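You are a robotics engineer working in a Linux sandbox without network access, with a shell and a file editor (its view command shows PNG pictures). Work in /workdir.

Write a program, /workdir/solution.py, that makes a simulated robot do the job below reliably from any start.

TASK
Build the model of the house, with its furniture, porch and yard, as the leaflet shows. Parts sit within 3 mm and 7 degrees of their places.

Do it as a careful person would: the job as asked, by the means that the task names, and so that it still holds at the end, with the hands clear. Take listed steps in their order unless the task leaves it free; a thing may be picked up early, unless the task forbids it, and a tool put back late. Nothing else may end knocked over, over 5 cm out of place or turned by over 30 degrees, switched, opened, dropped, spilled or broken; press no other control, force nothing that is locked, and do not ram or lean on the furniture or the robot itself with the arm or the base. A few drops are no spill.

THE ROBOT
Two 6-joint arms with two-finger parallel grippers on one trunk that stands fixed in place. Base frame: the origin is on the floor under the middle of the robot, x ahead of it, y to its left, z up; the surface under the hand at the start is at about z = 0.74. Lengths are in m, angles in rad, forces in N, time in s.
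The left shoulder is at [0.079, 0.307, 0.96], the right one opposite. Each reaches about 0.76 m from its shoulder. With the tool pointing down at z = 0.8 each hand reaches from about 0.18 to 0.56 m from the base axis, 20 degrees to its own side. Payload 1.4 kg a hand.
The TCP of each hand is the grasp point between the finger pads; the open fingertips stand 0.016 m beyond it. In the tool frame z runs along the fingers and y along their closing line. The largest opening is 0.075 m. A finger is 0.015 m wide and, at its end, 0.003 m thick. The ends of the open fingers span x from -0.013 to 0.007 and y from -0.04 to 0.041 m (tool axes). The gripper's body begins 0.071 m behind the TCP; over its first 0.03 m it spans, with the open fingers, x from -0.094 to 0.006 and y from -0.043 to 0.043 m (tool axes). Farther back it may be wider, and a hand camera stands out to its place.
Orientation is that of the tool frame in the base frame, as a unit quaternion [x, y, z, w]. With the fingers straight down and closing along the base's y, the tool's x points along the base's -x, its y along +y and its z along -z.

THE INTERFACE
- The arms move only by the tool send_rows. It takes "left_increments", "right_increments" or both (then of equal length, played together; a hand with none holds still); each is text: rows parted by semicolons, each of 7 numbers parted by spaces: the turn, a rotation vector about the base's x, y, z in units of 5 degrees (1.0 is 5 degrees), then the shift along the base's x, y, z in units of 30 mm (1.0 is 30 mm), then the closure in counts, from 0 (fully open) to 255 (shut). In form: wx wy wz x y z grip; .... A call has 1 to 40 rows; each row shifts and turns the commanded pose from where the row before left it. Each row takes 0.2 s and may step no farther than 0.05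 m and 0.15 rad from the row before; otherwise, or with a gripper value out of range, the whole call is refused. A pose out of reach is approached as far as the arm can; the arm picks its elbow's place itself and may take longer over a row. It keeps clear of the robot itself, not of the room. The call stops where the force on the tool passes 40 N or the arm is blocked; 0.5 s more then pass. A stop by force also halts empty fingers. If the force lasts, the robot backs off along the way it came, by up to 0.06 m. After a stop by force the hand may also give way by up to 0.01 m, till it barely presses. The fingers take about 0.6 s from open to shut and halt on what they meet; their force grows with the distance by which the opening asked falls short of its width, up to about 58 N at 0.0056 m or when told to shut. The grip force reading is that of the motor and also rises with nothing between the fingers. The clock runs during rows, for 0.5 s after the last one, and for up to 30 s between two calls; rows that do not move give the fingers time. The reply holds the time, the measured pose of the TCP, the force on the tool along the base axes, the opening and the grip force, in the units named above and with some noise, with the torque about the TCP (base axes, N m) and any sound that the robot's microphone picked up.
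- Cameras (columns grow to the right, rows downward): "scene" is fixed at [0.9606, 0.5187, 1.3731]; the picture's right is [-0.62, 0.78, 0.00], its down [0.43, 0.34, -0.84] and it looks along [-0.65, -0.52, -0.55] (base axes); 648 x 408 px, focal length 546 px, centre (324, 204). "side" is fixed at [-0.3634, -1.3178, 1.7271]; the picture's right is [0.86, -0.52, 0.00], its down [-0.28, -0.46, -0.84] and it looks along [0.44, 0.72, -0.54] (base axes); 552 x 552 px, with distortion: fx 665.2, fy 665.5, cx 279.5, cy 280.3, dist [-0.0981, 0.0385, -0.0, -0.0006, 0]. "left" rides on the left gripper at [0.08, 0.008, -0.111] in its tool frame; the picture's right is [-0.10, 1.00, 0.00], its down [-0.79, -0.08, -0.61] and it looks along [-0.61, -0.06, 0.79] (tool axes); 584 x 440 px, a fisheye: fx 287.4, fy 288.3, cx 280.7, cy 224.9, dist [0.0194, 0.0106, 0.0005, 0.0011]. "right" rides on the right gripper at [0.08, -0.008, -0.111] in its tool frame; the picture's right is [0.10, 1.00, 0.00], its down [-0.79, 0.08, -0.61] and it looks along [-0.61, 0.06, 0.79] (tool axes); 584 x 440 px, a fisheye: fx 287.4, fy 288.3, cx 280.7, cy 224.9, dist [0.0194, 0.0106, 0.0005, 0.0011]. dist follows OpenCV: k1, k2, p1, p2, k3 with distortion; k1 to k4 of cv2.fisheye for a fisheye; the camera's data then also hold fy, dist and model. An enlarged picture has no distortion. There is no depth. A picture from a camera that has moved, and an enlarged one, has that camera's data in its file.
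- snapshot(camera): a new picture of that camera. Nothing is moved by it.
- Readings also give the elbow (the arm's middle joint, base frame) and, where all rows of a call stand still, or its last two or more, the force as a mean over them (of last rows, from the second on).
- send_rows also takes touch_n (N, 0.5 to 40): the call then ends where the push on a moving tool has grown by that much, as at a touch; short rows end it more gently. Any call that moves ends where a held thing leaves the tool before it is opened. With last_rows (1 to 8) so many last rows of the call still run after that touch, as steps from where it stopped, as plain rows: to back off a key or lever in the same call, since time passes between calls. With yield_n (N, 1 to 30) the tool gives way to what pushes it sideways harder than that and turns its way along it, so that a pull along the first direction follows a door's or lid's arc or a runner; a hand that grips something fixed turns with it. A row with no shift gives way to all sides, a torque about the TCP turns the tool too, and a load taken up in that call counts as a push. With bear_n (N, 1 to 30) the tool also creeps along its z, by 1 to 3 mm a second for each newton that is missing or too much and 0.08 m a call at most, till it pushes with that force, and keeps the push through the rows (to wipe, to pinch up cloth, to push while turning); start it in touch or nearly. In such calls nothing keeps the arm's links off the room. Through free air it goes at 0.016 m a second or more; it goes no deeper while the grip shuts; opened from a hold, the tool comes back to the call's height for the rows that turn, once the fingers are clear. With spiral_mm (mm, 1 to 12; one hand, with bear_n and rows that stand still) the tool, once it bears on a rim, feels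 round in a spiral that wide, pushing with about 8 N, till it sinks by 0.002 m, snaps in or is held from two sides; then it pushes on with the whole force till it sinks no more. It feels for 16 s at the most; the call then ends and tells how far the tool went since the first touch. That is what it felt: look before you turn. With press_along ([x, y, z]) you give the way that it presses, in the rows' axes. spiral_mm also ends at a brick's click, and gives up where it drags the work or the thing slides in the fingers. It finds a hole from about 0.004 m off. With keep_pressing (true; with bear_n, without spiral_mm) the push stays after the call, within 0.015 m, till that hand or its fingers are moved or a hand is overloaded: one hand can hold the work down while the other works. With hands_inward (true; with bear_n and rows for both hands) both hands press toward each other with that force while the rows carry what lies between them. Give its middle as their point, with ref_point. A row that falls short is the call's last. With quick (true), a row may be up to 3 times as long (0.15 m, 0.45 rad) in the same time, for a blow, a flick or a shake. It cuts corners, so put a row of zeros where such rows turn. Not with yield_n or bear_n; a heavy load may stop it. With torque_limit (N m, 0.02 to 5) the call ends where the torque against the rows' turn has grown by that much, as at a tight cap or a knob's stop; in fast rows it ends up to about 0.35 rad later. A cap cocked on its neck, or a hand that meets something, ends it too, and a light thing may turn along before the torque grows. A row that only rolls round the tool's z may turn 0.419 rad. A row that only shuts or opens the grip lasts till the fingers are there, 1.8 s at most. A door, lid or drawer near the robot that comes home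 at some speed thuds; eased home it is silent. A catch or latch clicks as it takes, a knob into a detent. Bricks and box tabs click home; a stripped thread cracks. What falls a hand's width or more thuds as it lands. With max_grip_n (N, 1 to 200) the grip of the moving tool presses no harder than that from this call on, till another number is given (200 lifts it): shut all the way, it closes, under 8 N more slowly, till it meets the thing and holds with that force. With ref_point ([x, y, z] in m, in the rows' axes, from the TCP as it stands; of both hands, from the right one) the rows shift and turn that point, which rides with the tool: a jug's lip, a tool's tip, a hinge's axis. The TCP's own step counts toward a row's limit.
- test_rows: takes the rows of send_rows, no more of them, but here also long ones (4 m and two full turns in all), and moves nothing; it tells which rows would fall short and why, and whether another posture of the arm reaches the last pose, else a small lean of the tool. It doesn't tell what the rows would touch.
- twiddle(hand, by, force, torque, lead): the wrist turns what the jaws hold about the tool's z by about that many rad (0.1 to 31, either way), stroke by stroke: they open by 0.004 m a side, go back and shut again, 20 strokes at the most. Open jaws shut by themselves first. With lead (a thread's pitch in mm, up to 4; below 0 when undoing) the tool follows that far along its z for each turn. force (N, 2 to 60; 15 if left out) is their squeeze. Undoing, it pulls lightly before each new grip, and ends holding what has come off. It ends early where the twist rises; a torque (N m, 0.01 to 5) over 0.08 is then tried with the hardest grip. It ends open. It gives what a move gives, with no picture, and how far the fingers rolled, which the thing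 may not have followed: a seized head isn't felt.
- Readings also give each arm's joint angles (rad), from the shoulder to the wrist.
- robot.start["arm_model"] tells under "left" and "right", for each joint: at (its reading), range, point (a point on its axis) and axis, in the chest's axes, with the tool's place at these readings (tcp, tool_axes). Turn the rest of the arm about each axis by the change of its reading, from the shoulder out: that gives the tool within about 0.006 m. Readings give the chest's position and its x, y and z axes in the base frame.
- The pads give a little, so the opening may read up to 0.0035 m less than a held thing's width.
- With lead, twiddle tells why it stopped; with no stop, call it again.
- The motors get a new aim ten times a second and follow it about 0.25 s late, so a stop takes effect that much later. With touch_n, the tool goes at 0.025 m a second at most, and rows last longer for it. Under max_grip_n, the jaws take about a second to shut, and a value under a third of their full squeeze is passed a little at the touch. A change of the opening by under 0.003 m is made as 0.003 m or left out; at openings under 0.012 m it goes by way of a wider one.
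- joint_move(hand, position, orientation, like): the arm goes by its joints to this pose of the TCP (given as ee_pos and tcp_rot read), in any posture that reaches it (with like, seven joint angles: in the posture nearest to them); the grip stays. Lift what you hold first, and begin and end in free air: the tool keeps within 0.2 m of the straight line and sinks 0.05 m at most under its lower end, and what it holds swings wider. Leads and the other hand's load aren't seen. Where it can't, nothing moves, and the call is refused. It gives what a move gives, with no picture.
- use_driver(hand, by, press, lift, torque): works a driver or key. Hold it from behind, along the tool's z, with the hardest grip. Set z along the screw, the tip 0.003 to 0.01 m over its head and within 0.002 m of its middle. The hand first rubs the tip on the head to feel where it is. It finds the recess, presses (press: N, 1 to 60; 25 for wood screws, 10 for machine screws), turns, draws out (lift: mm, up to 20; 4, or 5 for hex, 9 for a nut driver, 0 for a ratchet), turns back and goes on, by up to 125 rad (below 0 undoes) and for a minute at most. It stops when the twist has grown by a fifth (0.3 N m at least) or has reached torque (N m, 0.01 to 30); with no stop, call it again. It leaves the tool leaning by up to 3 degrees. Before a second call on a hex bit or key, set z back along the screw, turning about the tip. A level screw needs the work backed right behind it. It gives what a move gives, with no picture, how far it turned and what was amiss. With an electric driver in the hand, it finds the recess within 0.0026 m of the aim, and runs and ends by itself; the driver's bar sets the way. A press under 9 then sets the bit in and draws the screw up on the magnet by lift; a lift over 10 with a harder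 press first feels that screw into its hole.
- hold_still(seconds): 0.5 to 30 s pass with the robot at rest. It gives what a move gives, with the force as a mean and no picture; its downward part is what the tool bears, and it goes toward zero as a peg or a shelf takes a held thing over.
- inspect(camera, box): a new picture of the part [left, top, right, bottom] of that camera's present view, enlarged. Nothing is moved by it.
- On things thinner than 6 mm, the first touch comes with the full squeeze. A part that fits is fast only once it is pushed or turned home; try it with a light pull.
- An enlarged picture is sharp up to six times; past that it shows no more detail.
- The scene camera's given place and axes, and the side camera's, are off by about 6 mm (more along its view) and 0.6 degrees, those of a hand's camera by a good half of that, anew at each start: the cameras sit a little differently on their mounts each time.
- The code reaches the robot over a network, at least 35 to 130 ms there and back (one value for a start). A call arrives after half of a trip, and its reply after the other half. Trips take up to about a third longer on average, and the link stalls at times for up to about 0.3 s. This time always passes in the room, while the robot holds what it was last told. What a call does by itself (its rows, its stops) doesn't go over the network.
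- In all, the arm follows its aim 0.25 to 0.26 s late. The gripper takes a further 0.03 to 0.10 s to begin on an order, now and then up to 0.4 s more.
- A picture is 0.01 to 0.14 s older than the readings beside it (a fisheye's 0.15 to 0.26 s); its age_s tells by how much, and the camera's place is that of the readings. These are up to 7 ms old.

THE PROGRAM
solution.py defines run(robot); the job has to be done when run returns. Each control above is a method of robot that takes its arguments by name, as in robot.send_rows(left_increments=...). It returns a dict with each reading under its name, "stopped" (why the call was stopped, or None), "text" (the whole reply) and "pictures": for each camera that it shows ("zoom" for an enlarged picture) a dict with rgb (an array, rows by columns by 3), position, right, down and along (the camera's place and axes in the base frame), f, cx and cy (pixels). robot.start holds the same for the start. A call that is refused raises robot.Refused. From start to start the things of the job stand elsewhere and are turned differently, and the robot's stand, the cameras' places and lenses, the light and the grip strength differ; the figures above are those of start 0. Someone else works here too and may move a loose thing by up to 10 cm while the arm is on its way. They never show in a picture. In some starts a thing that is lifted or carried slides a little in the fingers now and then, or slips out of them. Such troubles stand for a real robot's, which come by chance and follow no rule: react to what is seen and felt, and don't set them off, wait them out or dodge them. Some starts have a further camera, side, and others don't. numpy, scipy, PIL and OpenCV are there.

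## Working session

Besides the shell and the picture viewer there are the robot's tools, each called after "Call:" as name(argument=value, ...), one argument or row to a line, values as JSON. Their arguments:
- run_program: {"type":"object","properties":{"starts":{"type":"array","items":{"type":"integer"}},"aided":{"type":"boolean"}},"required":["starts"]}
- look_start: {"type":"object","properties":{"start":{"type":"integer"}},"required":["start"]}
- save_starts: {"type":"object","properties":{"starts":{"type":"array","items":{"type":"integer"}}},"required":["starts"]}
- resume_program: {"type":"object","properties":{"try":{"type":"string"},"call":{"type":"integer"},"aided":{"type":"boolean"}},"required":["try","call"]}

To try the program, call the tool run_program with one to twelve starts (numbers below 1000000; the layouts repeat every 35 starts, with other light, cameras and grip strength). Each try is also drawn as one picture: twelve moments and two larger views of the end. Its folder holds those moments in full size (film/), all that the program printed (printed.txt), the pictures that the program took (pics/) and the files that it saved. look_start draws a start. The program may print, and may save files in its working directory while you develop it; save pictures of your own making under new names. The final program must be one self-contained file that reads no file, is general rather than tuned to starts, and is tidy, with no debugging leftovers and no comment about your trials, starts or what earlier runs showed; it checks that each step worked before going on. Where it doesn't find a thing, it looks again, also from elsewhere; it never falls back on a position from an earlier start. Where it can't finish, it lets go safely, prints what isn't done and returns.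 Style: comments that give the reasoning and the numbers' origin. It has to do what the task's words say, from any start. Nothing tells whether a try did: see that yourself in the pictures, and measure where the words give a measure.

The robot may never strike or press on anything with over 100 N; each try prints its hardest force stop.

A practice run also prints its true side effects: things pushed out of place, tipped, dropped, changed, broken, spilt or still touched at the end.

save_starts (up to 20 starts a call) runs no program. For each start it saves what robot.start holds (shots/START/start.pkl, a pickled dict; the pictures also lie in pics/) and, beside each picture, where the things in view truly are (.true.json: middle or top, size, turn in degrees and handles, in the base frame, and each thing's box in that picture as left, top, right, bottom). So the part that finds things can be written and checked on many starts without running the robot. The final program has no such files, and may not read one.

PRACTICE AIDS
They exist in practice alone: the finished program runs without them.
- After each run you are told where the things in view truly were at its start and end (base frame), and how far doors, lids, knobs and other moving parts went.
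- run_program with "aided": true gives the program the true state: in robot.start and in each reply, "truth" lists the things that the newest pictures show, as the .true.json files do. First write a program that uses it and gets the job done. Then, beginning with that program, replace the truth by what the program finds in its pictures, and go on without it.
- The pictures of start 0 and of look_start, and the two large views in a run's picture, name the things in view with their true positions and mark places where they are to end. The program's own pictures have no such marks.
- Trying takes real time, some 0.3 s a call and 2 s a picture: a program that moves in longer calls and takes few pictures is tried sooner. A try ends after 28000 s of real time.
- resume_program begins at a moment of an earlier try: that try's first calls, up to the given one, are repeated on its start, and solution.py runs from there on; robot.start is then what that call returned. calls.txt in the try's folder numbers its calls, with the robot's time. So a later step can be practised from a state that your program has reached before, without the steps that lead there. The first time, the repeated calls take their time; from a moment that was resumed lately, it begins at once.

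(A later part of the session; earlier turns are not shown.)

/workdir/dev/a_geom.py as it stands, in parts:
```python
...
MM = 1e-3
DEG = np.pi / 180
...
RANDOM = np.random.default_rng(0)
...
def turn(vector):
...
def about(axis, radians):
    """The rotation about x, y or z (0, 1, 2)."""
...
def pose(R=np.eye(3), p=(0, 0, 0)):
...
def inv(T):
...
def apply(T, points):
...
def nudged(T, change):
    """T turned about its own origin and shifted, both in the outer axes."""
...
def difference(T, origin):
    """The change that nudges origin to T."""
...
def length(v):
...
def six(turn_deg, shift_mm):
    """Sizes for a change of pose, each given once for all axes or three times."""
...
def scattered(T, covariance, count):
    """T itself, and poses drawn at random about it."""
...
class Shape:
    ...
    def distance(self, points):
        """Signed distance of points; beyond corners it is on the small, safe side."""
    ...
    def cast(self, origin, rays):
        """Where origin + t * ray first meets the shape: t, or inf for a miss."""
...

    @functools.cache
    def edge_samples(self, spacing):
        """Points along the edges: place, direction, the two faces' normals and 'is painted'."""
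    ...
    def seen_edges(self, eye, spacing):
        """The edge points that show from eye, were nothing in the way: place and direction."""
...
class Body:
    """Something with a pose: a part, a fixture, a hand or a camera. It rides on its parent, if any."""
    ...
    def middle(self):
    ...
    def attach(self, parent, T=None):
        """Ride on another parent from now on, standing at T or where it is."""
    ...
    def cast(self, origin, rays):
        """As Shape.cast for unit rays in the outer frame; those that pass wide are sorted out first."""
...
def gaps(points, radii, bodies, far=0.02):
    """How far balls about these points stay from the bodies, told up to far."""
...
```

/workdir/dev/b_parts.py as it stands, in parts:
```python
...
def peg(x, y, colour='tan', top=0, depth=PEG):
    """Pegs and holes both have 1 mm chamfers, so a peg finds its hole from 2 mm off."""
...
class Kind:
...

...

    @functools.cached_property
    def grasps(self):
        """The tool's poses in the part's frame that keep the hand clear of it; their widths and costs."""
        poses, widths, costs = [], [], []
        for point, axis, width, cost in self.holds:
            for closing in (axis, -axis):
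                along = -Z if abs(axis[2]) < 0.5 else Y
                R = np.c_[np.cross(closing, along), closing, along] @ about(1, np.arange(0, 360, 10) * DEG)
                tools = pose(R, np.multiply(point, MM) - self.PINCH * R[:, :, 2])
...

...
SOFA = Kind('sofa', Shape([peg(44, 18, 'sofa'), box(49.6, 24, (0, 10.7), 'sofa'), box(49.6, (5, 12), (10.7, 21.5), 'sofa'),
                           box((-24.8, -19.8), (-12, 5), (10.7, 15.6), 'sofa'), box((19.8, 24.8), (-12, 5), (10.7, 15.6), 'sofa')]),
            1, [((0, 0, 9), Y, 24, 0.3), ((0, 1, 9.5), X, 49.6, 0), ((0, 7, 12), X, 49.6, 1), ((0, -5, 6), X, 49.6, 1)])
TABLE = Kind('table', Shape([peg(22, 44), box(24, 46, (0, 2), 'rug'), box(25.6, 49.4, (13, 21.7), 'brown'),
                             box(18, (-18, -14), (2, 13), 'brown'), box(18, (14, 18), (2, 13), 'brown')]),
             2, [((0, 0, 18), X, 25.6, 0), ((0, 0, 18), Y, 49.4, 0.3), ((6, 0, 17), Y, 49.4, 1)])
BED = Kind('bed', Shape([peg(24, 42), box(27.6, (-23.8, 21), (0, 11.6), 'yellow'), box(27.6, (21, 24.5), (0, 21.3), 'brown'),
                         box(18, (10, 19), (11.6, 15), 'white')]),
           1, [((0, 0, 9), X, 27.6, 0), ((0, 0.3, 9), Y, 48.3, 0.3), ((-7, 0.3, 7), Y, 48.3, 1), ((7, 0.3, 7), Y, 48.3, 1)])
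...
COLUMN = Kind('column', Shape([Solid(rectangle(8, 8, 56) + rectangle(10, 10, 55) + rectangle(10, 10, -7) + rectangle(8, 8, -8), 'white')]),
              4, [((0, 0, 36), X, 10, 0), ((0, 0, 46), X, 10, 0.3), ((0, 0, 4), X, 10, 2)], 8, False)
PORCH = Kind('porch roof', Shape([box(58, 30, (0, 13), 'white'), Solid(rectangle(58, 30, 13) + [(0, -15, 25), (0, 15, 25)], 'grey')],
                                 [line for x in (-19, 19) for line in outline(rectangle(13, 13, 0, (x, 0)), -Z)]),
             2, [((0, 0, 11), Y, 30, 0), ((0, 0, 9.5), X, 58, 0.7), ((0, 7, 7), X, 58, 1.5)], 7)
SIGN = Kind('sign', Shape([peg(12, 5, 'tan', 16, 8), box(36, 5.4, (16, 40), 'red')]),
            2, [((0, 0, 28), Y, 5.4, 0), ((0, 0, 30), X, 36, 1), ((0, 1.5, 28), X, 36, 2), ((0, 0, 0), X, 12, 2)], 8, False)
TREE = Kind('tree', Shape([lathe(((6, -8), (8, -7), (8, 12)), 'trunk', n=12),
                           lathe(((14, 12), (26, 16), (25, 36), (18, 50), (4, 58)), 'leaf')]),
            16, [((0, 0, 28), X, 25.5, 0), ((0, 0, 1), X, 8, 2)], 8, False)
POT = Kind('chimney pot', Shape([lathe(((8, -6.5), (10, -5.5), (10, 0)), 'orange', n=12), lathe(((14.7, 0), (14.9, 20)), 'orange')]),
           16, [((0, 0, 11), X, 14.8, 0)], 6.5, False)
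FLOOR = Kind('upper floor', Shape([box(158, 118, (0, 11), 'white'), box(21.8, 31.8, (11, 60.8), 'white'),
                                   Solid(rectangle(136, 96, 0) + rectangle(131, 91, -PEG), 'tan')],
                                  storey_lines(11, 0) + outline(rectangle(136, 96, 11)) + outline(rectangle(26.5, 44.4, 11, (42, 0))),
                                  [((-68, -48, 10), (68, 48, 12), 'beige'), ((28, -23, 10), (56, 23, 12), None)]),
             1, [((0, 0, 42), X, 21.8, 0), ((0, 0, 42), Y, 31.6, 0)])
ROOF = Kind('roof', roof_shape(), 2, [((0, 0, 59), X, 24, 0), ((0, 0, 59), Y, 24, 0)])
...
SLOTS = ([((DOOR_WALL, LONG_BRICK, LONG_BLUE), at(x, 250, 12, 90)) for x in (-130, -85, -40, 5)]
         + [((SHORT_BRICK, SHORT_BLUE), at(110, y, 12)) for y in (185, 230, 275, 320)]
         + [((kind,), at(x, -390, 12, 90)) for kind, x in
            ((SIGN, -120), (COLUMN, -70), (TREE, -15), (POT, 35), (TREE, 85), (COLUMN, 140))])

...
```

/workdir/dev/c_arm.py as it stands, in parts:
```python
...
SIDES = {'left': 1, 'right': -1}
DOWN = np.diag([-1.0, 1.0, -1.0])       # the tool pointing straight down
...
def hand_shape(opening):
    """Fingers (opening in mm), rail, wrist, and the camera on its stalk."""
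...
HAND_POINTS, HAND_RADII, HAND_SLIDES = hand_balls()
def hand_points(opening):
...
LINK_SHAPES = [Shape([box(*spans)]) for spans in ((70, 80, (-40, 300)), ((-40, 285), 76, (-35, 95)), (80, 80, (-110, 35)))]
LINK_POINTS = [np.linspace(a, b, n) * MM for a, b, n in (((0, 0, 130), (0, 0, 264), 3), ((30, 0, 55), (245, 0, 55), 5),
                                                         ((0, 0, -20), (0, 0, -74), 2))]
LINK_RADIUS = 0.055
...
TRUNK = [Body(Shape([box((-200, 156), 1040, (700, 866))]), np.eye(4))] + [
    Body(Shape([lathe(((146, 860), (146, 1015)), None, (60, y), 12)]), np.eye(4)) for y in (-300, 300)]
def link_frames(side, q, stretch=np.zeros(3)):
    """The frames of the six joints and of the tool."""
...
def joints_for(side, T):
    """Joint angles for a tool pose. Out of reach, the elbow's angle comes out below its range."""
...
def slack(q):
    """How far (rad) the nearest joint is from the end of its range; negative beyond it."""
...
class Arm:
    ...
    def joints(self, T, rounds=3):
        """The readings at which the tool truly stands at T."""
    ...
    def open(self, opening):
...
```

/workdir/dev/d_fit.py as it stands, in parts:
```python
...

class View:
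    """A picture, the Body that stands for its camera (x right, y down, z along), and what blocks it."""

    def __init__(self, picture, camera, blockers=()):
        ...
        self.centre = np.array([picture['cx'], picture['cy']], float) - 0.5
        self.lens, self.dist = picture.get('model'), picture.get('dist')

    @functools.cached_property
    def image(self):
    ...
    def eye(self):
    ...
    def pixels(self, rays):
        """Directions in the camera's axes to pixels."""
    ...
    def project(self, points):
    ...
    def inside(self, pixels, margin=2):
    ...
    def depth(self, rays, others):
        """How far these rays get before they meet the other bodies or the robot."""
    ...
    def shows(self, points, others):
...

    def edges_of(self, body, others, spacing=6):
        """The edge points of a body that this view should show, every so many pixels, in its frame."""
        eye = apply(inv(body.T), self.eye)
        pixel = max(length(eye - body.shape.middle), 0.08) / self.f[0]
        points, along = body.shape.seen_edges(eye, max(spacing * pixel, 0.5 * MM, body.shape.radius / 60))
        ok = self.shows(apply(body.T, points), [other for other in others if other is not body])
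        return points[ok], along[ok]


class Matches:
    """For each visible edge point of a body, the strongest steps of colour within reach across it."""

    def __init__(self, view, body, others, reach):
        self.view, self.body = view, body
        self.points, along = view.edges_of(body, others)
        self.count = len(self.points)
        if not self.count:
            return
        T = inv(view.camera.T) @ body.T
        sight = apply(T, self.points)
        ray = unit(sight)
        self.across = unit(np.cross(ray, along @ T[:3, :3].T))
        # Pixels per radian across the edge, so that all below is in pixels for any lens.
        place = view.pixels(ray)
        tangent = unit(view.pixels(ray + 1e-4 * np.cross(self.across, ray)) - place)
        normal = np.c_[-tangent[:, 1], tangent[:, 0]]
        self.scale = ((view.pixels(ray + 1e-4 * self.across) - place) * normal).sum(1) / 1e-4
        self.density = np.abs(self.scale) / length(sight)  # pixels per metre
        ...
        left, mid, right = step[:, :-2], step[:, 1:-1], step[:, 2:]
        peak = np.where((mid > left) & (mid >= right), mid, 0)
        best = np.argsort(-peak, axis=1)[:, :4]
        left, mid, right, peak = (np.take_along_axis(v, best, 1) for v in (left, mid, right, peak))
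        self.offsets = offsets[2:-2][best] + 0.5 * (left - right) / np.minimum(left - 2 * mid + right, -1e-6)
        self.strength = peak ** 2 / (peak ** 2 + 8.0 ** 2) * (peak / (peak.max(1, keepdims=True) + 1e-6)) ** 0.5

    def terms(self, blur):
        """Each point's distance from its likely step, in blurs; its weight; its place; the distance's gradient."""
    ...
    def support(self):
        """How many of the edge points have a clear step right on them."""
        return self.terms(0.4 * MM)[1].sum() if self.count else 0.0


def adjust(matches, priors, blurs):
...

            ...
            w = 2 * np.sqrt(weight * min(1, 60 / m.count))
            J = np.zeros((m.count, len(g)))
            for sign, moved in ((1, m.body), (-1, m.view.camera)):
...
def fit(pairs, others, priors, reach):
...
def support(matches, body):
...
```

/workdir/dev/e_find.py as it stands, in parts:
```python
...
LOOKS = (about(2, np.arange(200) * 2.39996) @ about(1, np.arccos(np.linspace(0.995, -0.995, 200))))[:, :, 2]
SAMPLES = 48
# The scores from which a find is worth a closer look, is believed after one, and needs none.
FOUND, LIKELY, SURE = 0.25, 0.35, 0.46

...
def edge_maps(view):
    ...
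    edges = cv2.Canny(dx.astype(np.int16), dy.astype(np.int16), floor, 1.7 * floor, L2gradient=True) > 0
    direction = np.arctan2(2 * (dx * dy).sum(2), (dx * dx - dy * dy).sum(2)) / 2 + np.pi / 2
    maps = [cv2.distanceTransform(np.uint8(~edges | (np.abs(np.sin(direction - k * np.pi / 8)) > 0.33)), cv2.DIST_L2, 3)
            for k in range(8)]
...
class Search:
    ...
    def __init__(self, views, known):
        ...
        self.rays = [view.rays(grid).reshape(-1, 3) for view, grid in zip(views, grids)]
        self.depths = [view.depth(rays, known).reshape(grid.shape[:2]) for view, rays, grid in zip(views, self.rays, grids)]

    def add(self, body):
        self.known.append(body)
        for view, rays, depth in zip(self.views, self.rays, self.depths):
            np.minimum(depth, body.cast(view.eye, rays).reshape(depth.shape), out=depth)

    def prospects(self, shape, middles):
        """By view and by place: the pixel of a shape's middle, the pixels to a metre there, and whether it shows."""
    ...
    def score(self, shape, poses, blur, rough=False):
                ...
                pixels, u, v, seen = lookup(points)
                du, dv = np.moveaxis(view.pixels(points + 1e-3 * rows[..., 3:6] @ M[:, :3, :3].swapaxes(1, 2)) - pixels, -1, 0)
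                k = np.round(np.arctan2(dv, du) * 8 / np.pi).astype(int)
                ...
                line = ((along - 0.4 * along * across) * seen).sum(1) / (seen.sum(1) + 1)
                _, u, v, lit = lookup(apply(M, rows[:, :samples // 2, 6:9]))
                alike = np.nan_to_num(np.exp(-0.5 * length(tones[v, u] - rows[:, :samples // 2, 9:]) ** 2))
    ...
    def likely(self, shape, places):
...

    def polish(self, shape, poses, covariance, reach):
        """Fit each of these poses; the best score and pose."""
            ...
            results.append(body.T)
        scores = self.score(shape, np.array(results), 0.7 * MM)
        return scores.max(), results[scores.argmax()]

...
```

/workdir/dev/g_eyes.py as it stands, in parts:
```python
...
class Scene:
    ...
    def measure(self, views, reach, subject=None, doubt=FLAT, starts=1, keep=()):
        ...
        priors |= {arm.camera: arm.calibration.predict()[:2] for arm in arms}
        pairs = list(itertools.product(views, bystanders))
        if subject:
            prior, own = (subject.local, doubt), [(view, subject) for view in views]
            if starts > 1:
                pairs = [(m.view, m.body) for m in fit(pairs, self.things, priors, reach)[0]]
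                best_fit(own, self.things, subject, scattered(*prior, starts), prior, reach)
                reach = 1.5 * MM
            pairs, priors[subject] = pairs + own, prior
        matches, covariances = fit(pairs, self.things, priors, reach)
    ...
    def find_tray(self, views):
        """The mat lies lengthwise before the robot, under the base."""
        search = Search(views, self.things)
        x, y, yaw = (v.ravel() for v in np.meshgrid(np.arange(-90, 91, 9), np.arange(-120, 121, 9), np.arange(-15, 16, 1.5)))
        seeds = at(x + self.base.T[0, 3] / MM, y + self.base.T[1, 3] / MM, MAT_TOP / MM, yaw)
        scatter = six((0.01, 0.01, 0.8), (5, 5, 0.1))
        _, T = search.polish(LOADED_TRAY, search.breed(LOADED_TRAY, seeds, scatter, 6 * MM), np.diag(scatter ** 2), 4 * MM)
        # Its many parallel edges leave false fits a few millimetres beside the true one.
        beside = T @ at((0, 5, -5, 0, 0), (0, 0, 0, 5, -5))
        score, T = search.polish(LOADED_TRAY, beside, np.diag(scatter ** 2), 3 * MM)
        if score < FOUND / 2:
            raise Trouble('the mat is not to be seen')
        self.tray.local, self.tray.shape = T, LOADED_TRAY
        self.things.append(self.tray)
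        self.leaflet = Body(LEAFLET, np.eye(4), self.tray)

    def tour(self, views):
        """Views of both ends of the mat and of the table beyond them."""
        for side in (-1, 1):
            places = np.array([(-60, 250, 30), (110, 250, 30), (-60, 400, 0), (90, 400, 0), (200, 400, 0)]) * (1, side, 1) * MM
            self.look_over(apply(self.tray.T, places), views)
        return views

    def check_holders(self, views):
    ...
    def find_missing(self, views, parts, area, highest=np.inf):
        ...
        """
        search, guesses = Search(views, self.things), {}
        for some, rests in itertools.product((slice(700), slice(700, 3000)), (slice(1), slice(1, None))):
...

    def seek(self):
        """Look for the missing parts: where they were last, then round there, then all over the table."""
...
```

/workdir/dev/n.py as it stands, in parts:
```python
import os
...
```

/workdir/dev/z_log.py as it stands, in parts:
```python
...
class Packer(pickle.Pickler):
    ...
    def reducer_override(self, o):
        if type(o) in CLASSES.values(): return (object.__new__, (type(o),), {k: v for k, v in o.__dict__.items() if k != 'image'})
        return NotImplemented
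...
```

View /workdir/v/a.png

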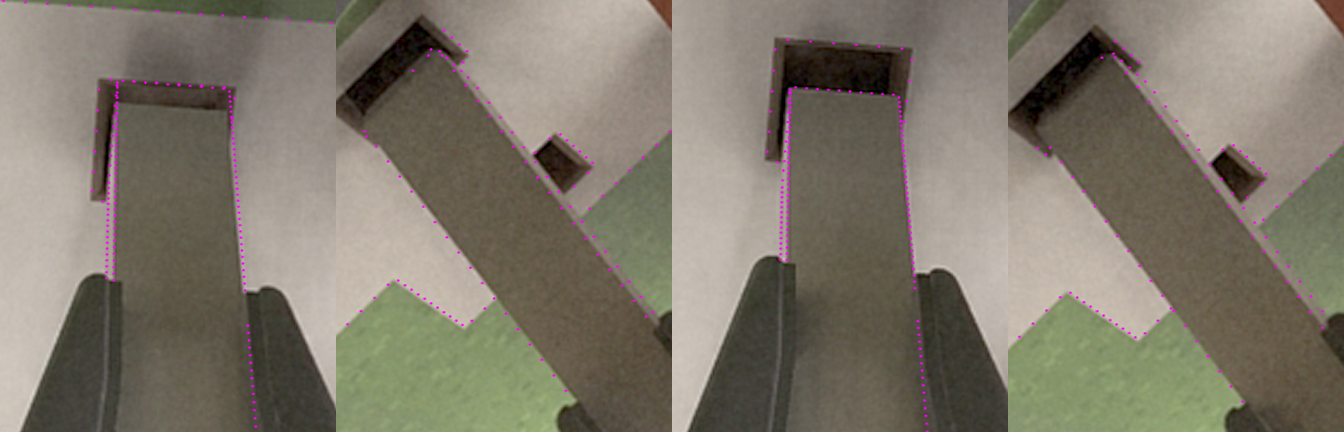

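```bash
cd /workdir/dev; cat > z_exp.py <<'EOF'
def run(robot):
    robot = Recorder(robot); b = Builder(robot); out = []
    rng = np.random.default_rng(1)
    def rand_tool(arm, lo, hi, lean):
        while True:
            a = rng.uniform(0, 2 * np.pi); R = turn(np.array([np.cos(a), np.sin(a), 0]) * rng.uniform(0, lean) * DEG) @ about(2, rng.uniform(-130, 130) * DEG) @ DOWN
            T = pose(R, rng.uniform(lo, hi) * (1, arm.side, 1))
            if slack(joints_for(arm.side, T)) > 0.02: return T
    def test(arm, T):
        T0 = link_frames(arm.side, arm.aim)[-1]; d = difference(T, T0)
        if slack(joints_for(arm.side, nudged(T0, np.linspace(0, 1, 12)[:, None] * d))).min() < 0: return 0
        r = robot.test_rows(**{arm.name + '_increments': ' '.join('%.5f' % v for v in d / six(5, 30)) + ' %d' % arm.grip})
        out.append((arm.name, T0, T, arm.other.q, arm.opening, arm.other.opening, r['text'])); return 1
    L, R = b.arms
    # trunk
    b.park(L); b.park(R)
    for arm in b.arms:
        for p in ((0.3, 0.45, 0.92), (0.3, 0.25, 0.92), (0.3, 0.0, 0.92)):
            b.travel(arm, arm.joints(pose(DOWN, np.array(p) * (1, arm.side, 1)))); n = 0
            while n < 45: n += test(arm, rand_tool(arm, (0.05, p[1] - .15, 0.76), (0.27, p[1] + .15, 0.98), 55))
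        b.park(arm)
    # other arm
    for k in range(10):
        arm = b.arms[k % 2]; b.park(arm)
        try:
            b.travel(arm.other, arm.other.joints(rand_tool(arm.other, (0.3, -0.08, 0.92), (0.42, 0.1, 0.96), 25)))
            b.travel(arm, arm.joints(pose(DOWN, np.array((0.25 + .1 * (k // 2 % 2), 0.3, 0.95 + .05 * (k % 3))) * (1, arm.side, 1))))
        except Trouble as e: print(e); continue
        n = 0
        while n < 35: n += test(arm, rand_tool(arm, (0.18, -0.15, 0.85), (0.5, 0.1, 1.1), 55))
    pickle.dump(out, open('tests.pkl', 'wb')); print(len(out)); print(*{o[-1][:20]: o[-1][:400] for o in out}.values(), sep='\n')
EOF
./mk z_exp.py
```

```text
(no output)
```

Call:
run_program(
  starts=[0],
)

```text
start 0: the program ran to its end; ended at 227 s after 557 calls; force stops 0; side effects: none; picture: runs/021_start0/film.png
truly, at the start (base frame, m): model lawn base middle [0.345, -0.031, 0.76], turned -94.0 degrees; brick doorway wall middle [0.245, 0.2, 0.788], turned -90.0 degrees; long brick wall middle [0.335, 0.2, 0.788], turned -90.0 degrees; short brick wall middle [0.44, 0.135, 0.788], turned 0.0 degrees; short brick wall middle [0.44, 0.225, 0.788], turned 0.0 degrees; long blue wall middle [0.2, 0.2, 0.788], turned -90.0 degrees; long blue wall middle [0.29, 0.2, 0.788], turned -90.0 degrees; short blue wall middle [0.44, 0.18, 0.788], turned 0.0 degrees; short blue wall middle [0.44, 0.27, 0.788], turned 0.0 degrees; tiny dining table middle [0.215, 0.335, 0.764], turned -90.0 degrees; tiny sofa middle [0.314, 0.432, 0.755], turned 177.0 degrees; tiny bed middle [0.295, 0.365, 0.764], turned 99.0 degrees; porch column middle [0.47, -0.44, 0.785], turned -90.0 degrees; porch column middle [0.26, -0.44, 0.785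], turned -90.0 degrees; porch roof middle [0.432, 0.313, 0.761], turned -170.0 degrees; model tree middle [0.315, -0.44, 0.786], turned -90.0 degrees
truly, at the end (base frame, m): model lawn base middle [0.345, -0.031, 0.76], turned -94.0 degrees; brick doorway wall middle [0.245, 0.2, 0.788], turned -90.0 degrees; long brick wall middle [0.335, 0.2, 0.788], turned -90.0 degrees; short brick wall middle [0.44, 0.135, 0.788], turned 0.0 degrees; short brick wall middle [0.44, 0.225, 0.788], turned 0.0 degrees; long blue wall middle [0.2, 0.2, 0.788], turned -90.0 degrees; long blue wall middle [0.29, 0.2, 0.788], turned -90.0 degrees; short blue wall middle [0.44, 0.18, 0.788], turned 0.0 degrees; short blue wall middle [0.44, 0.27, 0.788], turned 0.0 degrees; tiny dining table middle [0.215, 0.335, 0.764], turned -90.0 degrees; tiny sofa middle [0.314, 0.432, 0.755], turned 177.0 degrees; tiny bed middle [0.295, 0.365, 0.764], turned 99.0 degrees; porch column middle [0.47, -0.44, 0.785], turned -90.0 degrees; porch column middle [0.26, -0.44, 0.785], turned -90.0 degrees; porch roof middle [0.432, 0.313, 0.761], turned -170.0 degrees; model tree middle [0.315, -0.44, 0.786], turned -90.0 degrees
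   travel left 1 1.3s [-0.1 -0.4  0.   2.9 -0.4 -0.3]
   travel left 1 1.3s [-0.3  0.1 -0.1 -0.2  1.7 -0.7]
   travel left 1 2.4s [ 0.  -0.2 -0.1 -2.2 -1.7 -0.1]
   travel right 1 1.2s [-0.4  0.4  0.  -0.2 -0.5  0.6]
   travel right 1 1.0s [ 0.4 -0.1 -0.2 -0.   0.9 -0.3]
   travel right 1 2.1s [-0.5  0.3  0.2 -0.4 -1.6 -0.7]
   travel right 1 3.6s [-0.   0.1 -0.2  1.2 -0.9 -0.7]
   travel left 1 1.5s [-0.3  0.   0.3  0.8 -1.1  0.3]
   travel left 1 2.7s [ 0.7 -0.3  0.2  0.9  1.8 -2.6]
   travel right 1 1.4s [ 0.4  0.3  0.2 -2.   1.4  1. ]
   travel right 1 2.3s [-0.2 -0.1 -0.2  1.4 -0.4 -2.1]
the left arm stopped: a pose was out of reach
   travel left 1 2.0s [ 0.4  0.4 -0.  -0.8  0.3 -2. ]
   travel right 1 1.6s [-0.5 -0.3  0.6  0.6 -0.9  0.1]
   travel right 1 2.0s [ 0.5  0.1 -0.4 -1.   0.8  0.8]
   travel left 1 1.3s [-0.3  0.  -0.  -1.2  0.3  0.2]
   travel left 1 2.6s [ 0.4 -0.1  0.5  3.3  0.6 -1. ]
the right arm stopped: a pose was out of reach
   travel right 1 2.2s [ 0.2 -0.3 -0.2  0.3  0.2  2. ]
   travel left 1 1.8s [ 0.2  0.  -0.   2.1  1.5  0.2]
   travel left 3 3.4s [ 0.1  0.3 -0.2 -0.7 -1.8 -4. ]
   travel right 1 1.3s [ 0.5  0.9  0.6 -2.7 -0.6 -1.2]
   travel right 1 2.3s [-0.4 -0.5 -0.5  2.2 -1.  -0.6]
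the left arm stopped: a pose was out of reach
   travel left 1 3.7s [ 0.3 -0.  -0.4 -1.3  0.8  1.4]
   travel right 1 1.4s [ 0.1 -0.2  0.1  2.3 -1.   2.4]
515
left hand would fall short: row 1 (row 1: the arm would meet the other arm; short by 0.235 m and 1.169 rad; no clear posture reaches the last pose from here; it does with the tool turned by [0.157, 0.0, 0.209] rad about the base axes) every row is in reach right hand would fall short: row 1 (row 1: the arm would meet the other arm; short by 0.173 m and 0.471 rad; no clear posture reaches the last pose from here)
```

```bash
cd /workdir/dev; cat > y1.py <<'EOF'
exec(open('/workdir/dev/n.py').read())
import re,collections
O=pickle.load(open('/workdir/runs/021_start0/tests.pkl','rb'))
print(collections.Counter((re.search(r'row 1: ([^;]*)',o[-1]) or [0,'ok'])[1] for o in O))
rows=[]
for name,T0,T,qo,op,opo,txt in O:
    m=re.search(r'row 1: ([^;]*); short by ([\d.]+) m',txt)
    d=difference(T,T0); f=1-float(m[2])/length(d[3:]) if m else 1
    rows.append((name,nudged(T0,d*f),qo,op,opo,m[1][-9:] if m else 'ok',f))
def parts(name,T,qo,op,opo):
    s=SIDES[name]; F=link_frames(s,joints_for(s,T)); G=link_frames(-s,qo)
    return s,F,G,apply(F[-1],hand_points(op))
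if __name__=='__main__':
  for why in ("ot's body",'other arm'):
    print(why); n=0
    for name,T,qo,op,opo,w,f in rows:
        if w!=why or f<.02: continue
        s,F,G,H=parts(name,T,qo,op,opo); n+=1
        if n%3: continue
        if why[0:2]=='ot' and 'body' in why:
            g=[gaps(H,HAND_RADII,[b],.2) for b in TRUNK]; k=np.argmin([x.min() for x in g]); i=g[k].argmin()
            print(name[0],'T%d %.0f'%(k,g[k].min()/MM),(HAND_POINTS[i]/MM).round().astype(int),(H[i]/MM).round().astype(int),'link %.0f'%(min(gaps(apply(A,P),LINK_RADIUS,TRUNK,.2).min() for A,P in zip(F[2:4],LINK_POINTS[1:]))/MM))
        else:
            other=[Body(sh,A) for sh,A in zip([*LINK_SHAPES,hand_shape(round(opo/MM))],[*G[1:4],G[-1]])]
            g=[gaps(H,HAND_RADII,[b],.2) for b in other]; k=np.argmin([x.min() for x in g]); i=g[k].argmin()
            print(name[0],'o%d %.0f'%(k,g[k].min()/MM),(HAND_POINTS[i]/MM).round().astype(int),'link',[int(gaps(apply(A,P),LINK_RADIUS,other,.2).min()/MM) for A,P in zip(F[1:4],LINK_POINTS)])
EOF
python3 y1.py | paste - - | cut -c1-170
```

```text
Counter({'ok': 243, 'the arm would meet the other arm': 193, "the arm would meet the robot's body": 79})	ot's body
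l T0 6 [ -5 -14 -27] [165 376 875] link 44	l T0 -6 [  80    0 -111] [162 415 885] link 64
l T0 6 [ 6 -3 15] [163 321 844] link 52	l T2 -10 [ 6  3 15] [124 300 919] link 65
l T0 7 [ 6 -3 15] [164 199 833] link 70	l T0 7 [ 6  3 15] [164 209 830] link 97
l T0 6 [ 6 -3 15] [163 282 842] link 64	l T0 -3 [ 6  3 15] [154 112 861] link 84
l T0 2 [  7  19 -39] [160  91 871] link 83	l T0 7 [ 6 -3 15] [164  64 801] link 50
l T0 -0 [  7 -24 -52] [160 -47 866] link 65	r T0 -2 [ 1  0 15] [ 153 -424  865] link 84
r T0 -15 [ -8 -50 -77] [ 160 -473  871] link 21	r T0 7 [ 6  3 15] [ 164 -384  848] link 70
r T1 -7 [ -8 -50 -77] [ 142 -316  971] link 16	r T1 -19 [-4  3 15] [ 108 -275  896] link 57
r T0 6 [ 7 -6 -2] [ 164 -193  869] link 39	r T0 9 [ 6 -3 15] [ 166 -246  854] link 68
r T1 -13 [ 6 -3 15] [ 121 -300  890] link 60	r T0 7 [ 6 -3 15] [ 164 -277  853] link 61
r T1 -12 [  80    0 -111] [ 106 -228  994] link 56	r T1 -10 [  80    0 -111] [ 145 -314  998] link 81
r T0 7 [ 7 -5  4] [165 -17 870] link 120	r T0 -21 [  80    0 -111] [126 -73 870] link 55
r T0 6 [  7 -19 -39] [165 -75 871] link 79	r T0 4 [  7  19 -39] [163  75 861] link 70
other arm	l o3 -5 [-34 -50 -77] link [140, 15, 31]
l o3 8 [-86 -50 -77] link [179, 16, 18]	l o3 -4 [-86 -50 -77] link [182, 63, 30]
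l o2 2 [-86 -25 -77] link [179, 14, 13]	l o3 0 [-60 -50 -77] link [174, 19, 21]
l o3 -11 [-86 -50 -77] link [118, 16, 28]	l o3 7 [-30 -19 -39] link [150, 13, 23]
l o3 19 [-71 -24 -52] link [181, 34, 18]	l o3 16 [-86 -24 -52] link [180, 17, 13]
l o2 12 [-86 -50 -77] link [181, 29, 18]	l o3 14 [-86 -50 -77] link [180, 19, 15]
l o3 -22 [-60 -50 -77] link [147, 21, 13]	r o3 -7 [-71  24 -52] link [171, 47, 35]
r o3 -6 [-71  24 -52] link [171, 53, 36]	r o3 -8 [-86 -50 -77] link [138, 7, -8]
r o3 27 [ -44    0 -140] link [158, 37, 14]	r o1 -15 [-86  24 -52] link [179, 86, 40]
r o3 -11 [-86  50 -77] link [147, 20, -1]	r o3 -24 [-86  50 -77] link [161, 43, 0]
r o3 -1 [ 7  7 -9] link [173, 59, 34]	r o3 -30 [  80    0 -111] link [146, 37, 26]
r o3 -13 [-60 -50 -77] link [200, 23, 4]	r o2 -2 [-86  50 -77] link [200, 76, 44]
r o3 -21 [ -44    0 -110] link [154, 20, -21]	r o3 -1 [  7  14 -27] link [144, 18, 23]
r o3 -33 [-86  50 -77] link [200, 64, 8]	r o3 -30 [ -8  50 -77] link [167, 11, -2]
l o3 -28 [-34 -50 -77] link [120, 29, 9]	l o2 -14 [-34 -50 -77] link [134, 24, 27]
l o3 -7 [ -44    0 -110] link [126, 41, -4]	l o3 -26 [-60 -50 -77] link [134, 33, 0]
l o3 6 [-86 -50 -77] link [143, 37, 18]	l o3 -23 [ -44    0 -140] link [107, 26, -19]
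l o3 -17 [-86  24 -52] link [149, 32, 21]	l o3 -24 [ -8 -50 -77] link [129, 40, -12]
l o3 -23 [-86 -50 -77] link [135, 38, -5]	l o3 9 [-15  -5   4] link [139, 52, 58]
l o3 -15 [  7 -10 -17] link [130, 2, 7]	l o3 -20 [-86 -50 -77] link [131, 16, 18]
l o3 6 [-14  -6  -2] link [151, 32, 30]	l o2 -13 [-86   0 -77] link [165, 56, 23]
l o3 -10 [-86 -50 -77] link [143, 11, 13]	l o3 -16 [-60 -50 -77] link [128, 20, 14]
l o3 -28 [  80    0 -111] link [120, 29, -3]	l o3 -1 [ -8 -50 -77] link [144, 18, 16]
l o3 9 [-86 -25 -77] link [108, 1, 22]	l o2 6 [-86 -50 -77] link [132, 7, 12]
r o3 -4 [-86  50 -77] link [141, 16, 12]	r o3 -5 [-86   0 -77] link [158, 33, 28]
r o3 -48 [ -44    0 -110] link [175, 19, -30]	r o3 6 [-86  50 -77] link [148, 35, 30]
r o3 -2 [-86  24 -52] link [149, 38, 23]	r o3 -21 [ -8  50 -77] link [118, 17, 0]
r o3 -9 [-24  24 -52] link [147, 33, 20]	r o3 -3 [-86  24 -52] link [146, 31, 30]
r o2 -18 [-60  50 -77] link [150, 34, 8]	r o3 -34 [ -44    0 -110] link [200, 58, -4]
r o3 -19 [-60  50 -77] link [190, 36, -9]	r o3 -49 [ -44    0 -110] link [200, 14, -33]
r o3 -29 [ -44    0 -110] link [200, 23, -34]	r o2 -13 [-86  50 -77] link [194, 40, 23]
r o3 -21 [-17   3 -39] link [184, 38, 3]	r o3 -2 [-86  25 -77] link [200, 56, 5]
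r o3 -24 [-86  50 -77] link [171, 22, -8]	
```

```bash
cd /workdir/dev; cat > y2.py <<'EOF'
exec(open('/workdir/dev/n.py').read())
ims=[]
for F in sorted(glob.glob('/workdir/runs/020_*')):
    sc,(views,*_)=load(F,'find1'); known=[TOP,sc.base,sc.tray]; S=Search(views,known); line=''
    for kinds,local in SLOTS[8:]:
        kind=kinds[0]; part=Part(kind,local,sc.tray)
        s,T=S.near(kind,part.T)
        line+=' %s %.2f+%.2f>%.2f'%(kind.name[:4],S.score(kind.shape,part.T[None],1.2*MM)[0],support([Matches(v,part,known,1.5*MM) for v in views],part),s)
        if kind is SIGN:
            line+=str(difference(inv(part.T)@T,np.eye(4))/six(1,1)//.1/10)
            vs=sorted([v for v in views if v.inside(v.project(part.middle[None]))[0]],key=lambda v:length(v.eye-part.middle))[:2]
            for v in vs:
                u=v.project(part.middle); ims.append(draw(v,[part],known,scale=3,sp=4,crop=(u[0]-38,u[1]-38,u[0]+38,u[1]+38)))
    print(F[-7:],line)
show(ims,6)
EOF
python3 y2.py; python3 - <<'EOF'
exec(open('/workdir/dev/y1.py').read().split("if __name__")[0])
for why in ('other arm','ok'):
    v=[]
    for name,T,qo,op,opo,w,f in rows:
        if w!=why or f<.02: continue
        s,F,G,H=parts(name,T,qo,op,opo); other=[Body(sh,A) for sh,A in zip([*LINK_SHAPES,hand_shape(round(opo/MM))],[*G[1:4],G[-1]])]
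        v.append(min([gaps(H,HAND_RADII,other,.2).min()]+[gaps(apply(A,P),LINK_RADIUS,other,.2).min() for A,P in zip(F[1:4],LINK_POINTS)])/MM)
    print(why,np.percentile(v,[0,10,50,80,90,97,100]).round())
EOF
```

```text
  near sign 0.34 (202.5 -454.2 761.9 yaw 90.5 lean 0.5) [ 0.15  0.52  0.2  -5.72 -0.31  0.29] 1.1s
  near column 0.56 (257.7 -453.8 762.4 yaw 90.7 lean 0.2) [ 0.23  0.17  0.36 -0.53 -0.22  0.76] 1.2s
  near tree 0.49 (312.8 -454.1 761.2 yaw 76.3 lean 1.5) [ -1.49   0.07 -14.04  -0.44  -0.84  -0.49] 1.1s
  near chimney pot 0.15 (366.4 -456.3 740.4 yaw 75.6 lean 14.0) [ -9.58 -10.19 -13.79   3.18  -3.21 -21.26] 1.1s
  near tree 0.51 (412.7 -453.2 762.0 yaw 102.3 lean 0.2) [-0.17  0.06 12.   -0.54 -0.4   0.33] 0.7s
  near column 0.46 (468.5 -452.3 762.6 yaw 93.5 lean 0.2) [ 0.2  -0.15  3.2   0.28  0.16  0.86] 0.7s
_start0  sign 0.18+0.55>0.34[ 0.5 -0.2  0.1 -0.3  5.7  0.2] colu 0.56+0.74>0.56 tree 0.45+0.73>0.49 chim 0.05+0.31>0.15 tree 0.50+0.73>0.51 colu 0.44+0.72>0.46
  near sign 0.32 (249.5 -497.3 760.5 yaw 90.6 lean 0.8) [-0.8   0.24 -0.06 -5.76 -0.57 -0.69] 0.9s
  near column 0.48 (304.6 -495.9 761.7 yaw 91.1 lean 1.2) [ 0.92  0.87  0.44 -0.71  0.19  0.47] 1.0s
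  near tree 0.20 (370.1 -450.3 756.1 yaw 82.6 lean 13.2) [-12.39  -4.43  -7.41   9.79  45.2   -5.27] 1.1s
  near chimney pot 0.12 (416.9 -501.1 742.1 yaw 95.6 lean 22.8) [-12.68 -18.81   7.07   6.56  -6.09 -19.38] 1.0s
  near tree 0.22 (442.1 -474.2 759.1 yaw 77.1 lean 22.5) [  4.2  -22.05 -14.53 -18.21  20.22  -2.42] 0.8s
  near column 0.48 (515.4 -494.5 762.7 yaw 92.8 lean 0.8) [-0.67 -0.21  2.18  0.08 -0.6   0.98] 0.6s
_start5  sign 0.16+0.46>0.32[ 0.2  0.8 -0.1 -0.6  5.7 -0.7] colu 0.50+0.68>0.48 tree 0.03+0.29>0.20 chim 0.07+0.32>0.12 tree 0.05+0.38>0.22 colu 0.48+0.70>0.48
  near sign 0.28 (185.7 -447.0 759.5 yaw 87.0 lean 1.4) [ 1.3   0.41 -0.67 -5.52  0.49 -1.68] 0.7s
  near column 0.47 (239.2 -450.8 761.8 yaw 87.3 lean 3.0) [-1.55  2.59 -0.37 -1.96 -1.29  0.62] 0.7s
  near tree 0.42 (294.8 -452.2 761.2 yaw 121.1 lean 1.1) [ 0.63  0.92 33.46 -1.3  -0.37  0.08] 0.7s
  near chimney pot 0.15 (351.2 -463.9 738.5 yaw 54.6 lean 32.3) [-28.86 -15.21 -27.47   5.11 -10.05 -22.64] 0.7s
  near tree 0.41 (395.7 -456.4 761.9 yaw 43.0 lean 1.2) [ -1.04  -0.78 -44.6   -0.41  -0.46   0.82] 0.8s
  near column 0.51 (451.4 -458.1 762.3 yaw 90.5 lean 0.3) [-0.05 -0.35  2.83  0.35  0.11  1.14] 0.7s
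_start6  sign 0.16+0.50>0.28[ 0.4 -1.3 -0.7  0.2  5.5 -1.7] colu 0.48+0.64>0.47 tree 0.37+0.64>0.42 chim 0.05+0.38>0.15 tree 0.39+0.71>0.41 colu 0.50+0.73>0.51
Counter({'ok': 243, 'the arm would meet the other arm': 193, "the arm would meet the robot's body": 79})
other arm [-49. -26.  -7.   7.  13.  19.  40.]
ok [-38.  -1. 200. 200. 200. 200. 200.]
```

View /workdir/v/a.png

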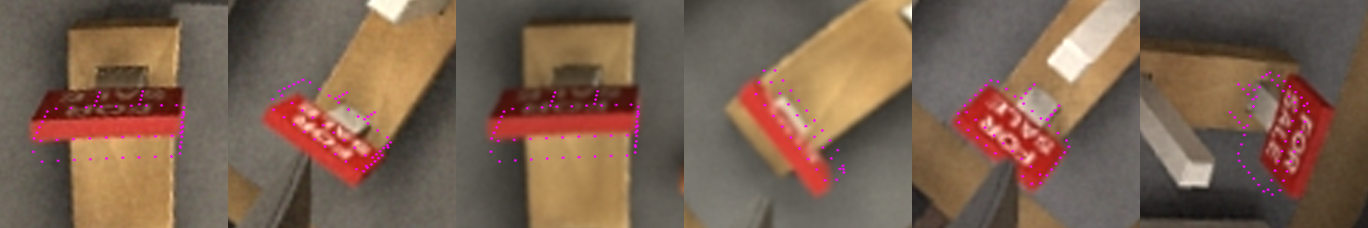

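```bash
cd /workdir/dev; cat > /tmp/e2.py <<'EOF'
import sys; sys.path.insert(0,'/workdir/dev')
from ed import *
sub('b_parts.py',"(SIGN, -120)","(SIGN, -125.5)")
sub('b_parts.py',"peg(12, 5, 'tan', 16, 8)","peg(12, 5, 'white', 16, 8)")
# ---- claims
sub('d_fit.py','''        self.lens, self.dist = picture.get('model'), picture.get('dist')
''','''        self.lens, self.dist = picture.get('model'), picture.get('dist')
        self.claim([], [])
''')
between('d_fit.py','    def edges_of(self','\n\nclass Matches','''    def edges_of(self, body, others, spacing=6):
        """The edge points of a body that this view should show, every so many pixels, and the steps between them."""
        eye = apply(inv(body.T), self.eye)
        pixel = max(length(eye - body.shape.middle), 0.08) / self.f[0]
        spacing = max(spacing * pixel, 0.5 * MM, body.shape.radius / 60)
        points, along = body.shape.seen_edges(eye, spacing)
        ok = self.shows(apply(body.T, points), [other for other in others if other is not body])
        return points[ok], along[ok] * spacing

    def claim(self, bodies, others, anew=True):
        """Mark the edges of these bodies with their directions: they are no sign of any other body."""
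        if anew:
            self.claimers, self.claims = [], np.zeros(self.size[::-1], np.uint8)
        for body in bodies:
            self.claimers.append(body)
            points, steps = self.edges_of(body, others)
            ends = self.project(apply(body.T, np.stack([points - 0.7 * steps, points + 0.7 * steps], 1)))
            width = int(max(4, 1.1 * MM * self.f[0] / length(body.middle - self.eye)))
            directions = direction(ends[:, 1] - ends[:, 0])
            for k in np.unique(directions):
                cv2.polylines(self.claims, list(np.int32(16 * ends[directions == k])), False, int(k) + 1, width, shift=4)

    def claimed(self, pixels, directions):
        u, v = np.moveaxis((pixels + 0.5).clip(0, self.size - 1).astype(int), -1, 0)
        marks = self.claims[v, u]
        return (marks > 0) & ((marks - directions) % 8 <= 2)
''')
sub('d_fit.py','''class View:
''','''def direction(steps):
    """Which of eight directions these steps in a picture have."""
    return np.round(np.arctan2(steps[..., 1], steps[..., 0]) * 8 / np.pi).astype(int) % 8


class View:
''')
sub('d_fit.py','''        peak = np.where((mid > left) & (mid >= right), mid, 0)
''','''        peak = np.where((mid > left) & (mid >= right), mid, 0)
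        if body not in view.claimers:
            claimed = view.claimed(grid[:, 2:-2, 1], direction(tangent)[:, None])
            peak[claimed] = 0
            self.count -= claimed[:, int(span)].sum()
''')
sub('d_fit.py','J = np.zeros((m.count, len(g)))','J = np.zeros((len(world), len(g)))')
sub('d_fit.py','''        return self.terms(0.4 * MM)[1].sum() if self.count else 0.0''','''        return min(self.terms(0.4 * MM)[1].sum(), self.count) if self.count else 0.0''')
sub('e_find.py','''        self.depths = [view.depth(rays, known).reshape(grid.shape[:2]) for view, rays, grid in zip(views, self.rays, grids)]
''','''        self.depths = [view.depth(rays, known).reshape(grid.shape[:2]) for view, rays, grid in zip(views, self.rays, grids)]
        for view in views:
            view.claim(known, known)
''')
sub('e_find.py','''            np.minimum(depth, body.cast(view.eye, rays).reshape(depth.shape), out=depth)
''','''            np.minimum(depth, body.cast(view.eye, rays).reshape(depth.shape), out=depth)
            view.claim([body], self.known, anew=False)
''')
sub('e_find.py','''    direction = np.arctan2(2 * (dx * dy).sum(2), (dx * dx - dy * dy).sum(2)) / 2 + np.pi / 2
    maps = [cv2.distanceTransform(np.uint8(~edges | (np.abs(np.sin(direction - k * np.pi / 8)) > 0.33)), cv2.DIST_L2, 3)''','''    slant = np.arctan2(2 * (dx * dy).sum(2), (dx * dx - dy * dy).sum(2)) / 2 + np.pi / 2
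    maps = [cv2.distanceTransform(np.uint8(~edges | (np.abs(np.sin(slant - k * np.pi / 8)) > 0.33)), cv2.DIST_L2, 3)''')
between('e_find.py','                du, dv = np.moveaxis','                _, u, v, lit','''                k = direction(view.pixels(points + 1e-3 * rows[..., 3:6] @ M[:, :3, :3].swapaxes(1, 2)) - pixels)
                width = 3 * np.maximum(blur * density[chunk], 1.2)[:, None]
                along, across = (np.exp(-0.5 * (edges[v, u, (k + n) % 8] / width) ** 2) for n in (0, 4))
                # In clutter there are edges of every direction; those across count against.
                telling = seen * np.where(view.claimed(pixels, k), 0.2, 1)
                hits = (along - 0.4 * along * across) * telling * (telling > 0.5)
                line = hits.sum(1) / (telling.sum(1) + 1)
                # Long lines of other things fit a shape's edges of one direction only; so its worst direction counts, too.
                worst = (((hits[:, None] @ FAN[k])[:, 0] + line[:, None]) / ((telling[:, None] @ FAN[k])[:, 0] + 1)).min(1)
                line = np.sqrt(line * worst)
''')
sub('e_find.py','''SAMPLES = 48
''','''SAMPLES = 48
FAN = np.cos((np.arange(8)[:, None] - np.arange(0, 8, 2)) * np.pi / 8) ** 2  # how much each edge direction has of four others
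''')
sub('e_find.py','''        scores = self.score(shape, np.array(results), 0.7 * MM)
''','''        scores = self.score(shape, np.array(results), 0.7 * MM) * self.sound(shape, np.array(results))
''')
sub('e_find.py','''    def polish(self''','''    def sound(self, shape, poses):
        """1 for a pose that rests on the known bodies; less if it hangs in the air or sticks in them."""
        inside = (gaps(apply(poses, shape.core), 0, self.known) < -0.5 * MM).mean(1)
        resting = gaps(apply(poses, shape.skin(6 * MM)), 0, self.known).min(1) < 4 * MM
        return np.clip(1.25 - 4 * inside, 0, 1) * np.where(resting, 1, 0.6)

    def polish(self''')
sub('a_geom.py','''    @functools.cache
    def skin(self''','''    @functools.cached_property
    def core(self):
        """Points inside it, leaving out a peg below its origin, for holes aren't modelled."""
        points = RANDOM.uniform(self.low, self.high, (600, 3))
        return points[(self.distance(points) < 0) & (points[:, 2] > min(0, self.high[2] - 5 * MM))]

    @functools.cache
    def skin(self''')
sub('g_eyes.py','''            if starts > 1:
                pairs = [(m.view, m.body) for m in fit(pairs, self.things, priors, reach)[0]]
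                best_fit(own, self.things, subject, scattered(*prior, starts), prior, reach)
                reach = 1.5 * MM
''','''            pairs = [(m.view, m.body) for m in fit(pairs, self.things, priors, max(reach, 3 * MM))[0]]
            for view in views:
                view.claim(bystanders, self.things)
            if starts > 1:
                best_fit(own, self.things, subject, scattered(*prior, starts), prior, reach)
                reach = 1.5 * MM
''')
sub('g_eyes.py','''        pairs = list(itertools.product(views, bystanders))
''','''        pairs = list(itertools.product(views, bystanders))
        for view in views:
            view.claim([], [])
''')
sub('g_eyes.py','''            prior, own = (subject.local, doubt)''','''            # First the cameras, so that it is known which edges are the bystanders'.
            prior, own = (subject.local, doubt)''')
sub('g_eyes.py','''        # Its many parallel edges''','''        # Its many parallel edges''')
between('g_eyes.py','        search, guesses = Search','    def seek','''        search = Search(views, self.things)
        for some, rests in itertools.product((slice(700), slice(700, 3000)), (slice(1), slice(1, None))):
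            guesses = {}
            for part in [part for part in parts if part not in self.things]:
                places = grid(part.shape, *area)
                places = places[(search.ground(places) < highest) & (gaps(places + Z * 0.02, 0, [self.leaflet]) > 0)]
                places = search.likely(part.shape, places)[some]
                score, T = search.find(part.kind, part.kind.rests[rests], places) if len(places) else (0, None)
                if score > SURE:
                    self.place(part, T)
                    self.doubtful[part] = 1
                    search.add(part)
                elif score > FOUND:
                    guesses[score] = part, T
            for _, (part, T) in sorted(guesses.items(), reverse=True):
                if search.sound(part.shape, T[None])[0] > 0.5:
                    part.attach(None, T)
                    if self.confirm(part):
                        search.add(part)

''')
sub('z_log.py',"{k: v for k, v in o.__dict__.items() if k != 'image'}","{k: v for k, v in o.__dict__.items() if k not in ('image', 'claims')} | ({'claims': None, 'claimers': []} if isinstance(o, View) else {})")
EOF
python3 /tmp/e2.py; cat > y3.py <<'EOF'
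exec(open('/workdir/dev/n.py').read())
P=print; print=lambda *a,**k:None
def bench(F):
    sc,(views,*_)=load(F,'find1'); s=int(F.split('start')[1])
    for v in views: v.claim([],[])
    things=[t for t in sc.things if getattr(t,'kind',None) is not SIGN]; S=Search(views,things); out={}
    def places(kind,some=slice(700)):
        p=grid(kind.shape,*WORKSPACE); p=p[(S.ground(p)<MAT_TOP+4*MM)&(gaps(p+Z*.02,0,[sc.leaflet])>0)]; return S.likely(kind.shape,p)[some]
    sg=Part(SIGN,SLOTS[8][1],sc.tray); line='sign %.2f '%S.near(SIGN,sg.T)[0]; S.add(sg)
    have=[t.kind for t in things[1:]]
    for kind in [ROOF,FLOOR,PORCH]+[TREE]*(2-have.count(TREE))+[TABLE,BED,SOFA]+[POT]*(POT not in have):
        a,T=S.find(kind,kind.rests[:1],places(kind))
        if a<.25: b,T2=S.find(kind,kind.rests[1:],places(kind)); a,T=max((a,T),(b,T2),key=lambda x:x[0])
        line+='%s %.2f '%(kind.name[:4],a); S.add(Part(kind,T))
    line+='| false '
    for kind in (SOFA,TABLE,BED,PORCH,TREE,POT,SIGN,COLUMN):
        line+='%s %.2f/%.2f '%(kind.name[:4],S.find(kind,kind.rests[:1],places(kind))[0],S.find(kind,kind.rests[1:],places(kind)[:300])[0])
    P(F[-11:],line,flush=True)
for F in sys.argv[1:]: bench(F)
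EOF
export OMP_NUM_THREADS=1 OPENBLAS_NUM_THREADS=1; (python3 y3.py ../runs/020_start0 ../runs/020_start5 ../runs/014_start54 2>&1 | tail -5 &  python3 y3.py ../runs/020_start6 ../runs/014_start37 ../runs/014_start41 2>&1 | tail -5; wait)
```

```text
                  ~~~~^^^^^^^^^^^
  File "z_log.py", line 39, in load
    u = Unpacker(open('%s/rec/%s.pkl' % (folder, name), 'rb')); u.folder, u.robot = folder, robot; return u.load()
                 ~~~~^^^^^^^^^^^^^^^^^^^^^^^^^^^^^^^^^^^^^^^^
FileNotFoundError: [Errno 2] No such file or directory: '../runs/014_start37/rec/find1.pkl'
                  ~~~~^^^^^^^^^^^
  File "z_log.py", line 39, in load
    u = Unpacker(open('%s/rec/%s.pkl' % (folder, name), 'rb')); u.folder, u.robot = folder, robot; return u.load()
                 ~~~~^^^^^^^^^^^^^^^^^^^^^^^^^^^^^^^^^^^^^^^^
FileNotFoundError: [Errno 2] No such file or directory: '../runs/014_start54/rec/find1.pkl'
```

```bash
cd /workdir/dev; ls ../runs/014_start37/rec/*.pkl | head -3; export OMP_NUM_THREADS=1 OPENBLAS_NUM_THREADS=1; (python3 y3.py ../runs/020_start0 ../runs/020_start5 2>&1 | tail -5 &  python3 y3.py ../runs/020_start6 ../runs/015_start0 2>&1 | tail -5; wait)
```

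```text
../runs/014_start37/rec/cams.pkl
../runs/014_start37/rec/fingers_left.pkl
../runs/014_start37/rec/fingers_right.pkl
/020_start0 sign 0.35 roof 0.41 uppe 0.66 porc 0.52 tabl 0.46 bed 0.45 sofa 0.38 chim 0.45 | false sofa 0.14/0.04 tabl 0.05/0.00 bed 0.01/0.11 porc 0.05/0.07 tree 0.10/0.00 chim 0.00/0.00 sign 0.09/0.04 colu 0.06/0.00 
/020_start5 sign 0.31 roof 0.46 uppe 0.65 porc 0.61 tree 0.52 tree 0.44 tabl 0.38 bed 0.38 sofa 0.38 chim 0.38 | false sofa 0.13/0.13 tabl 0.14/0.12 bed 0.08/0.12 porc 0.05/0.10 tree 0.08/0.07 chim 0.05/0.02 sign 0.04/0.11 colu 0.14/0.08 
/020_start6 sign 0.29 roof 0.46 uppe 0.61 porc 0.20 tabl 0.38 bed 0.36 sofa 0.48 chim 0.34 | false sofa 0.00/0.14 tabl 0.06/0.07 bed 0.08/0.00 porc 0.09/0.15 tree 0.06/0.04 chim 0.00/0.00 sign 0.13/0.10 colu 0.31/0.26 
/015_start0 sign 0.34 roof 0.47 uppe 0.63 porc 0.50 tabl 0.50 bed 0.51 sofa 0.48 chim 0.43 | false sofa 0.00/0.02 tabl 0.06/0.00 bed 0.07/0.12 porc 0.10/0.08 tree 0.05/0.00 chim 0.00/0.00 sign 0.11/0.06 colu 0.06/0.00 
```

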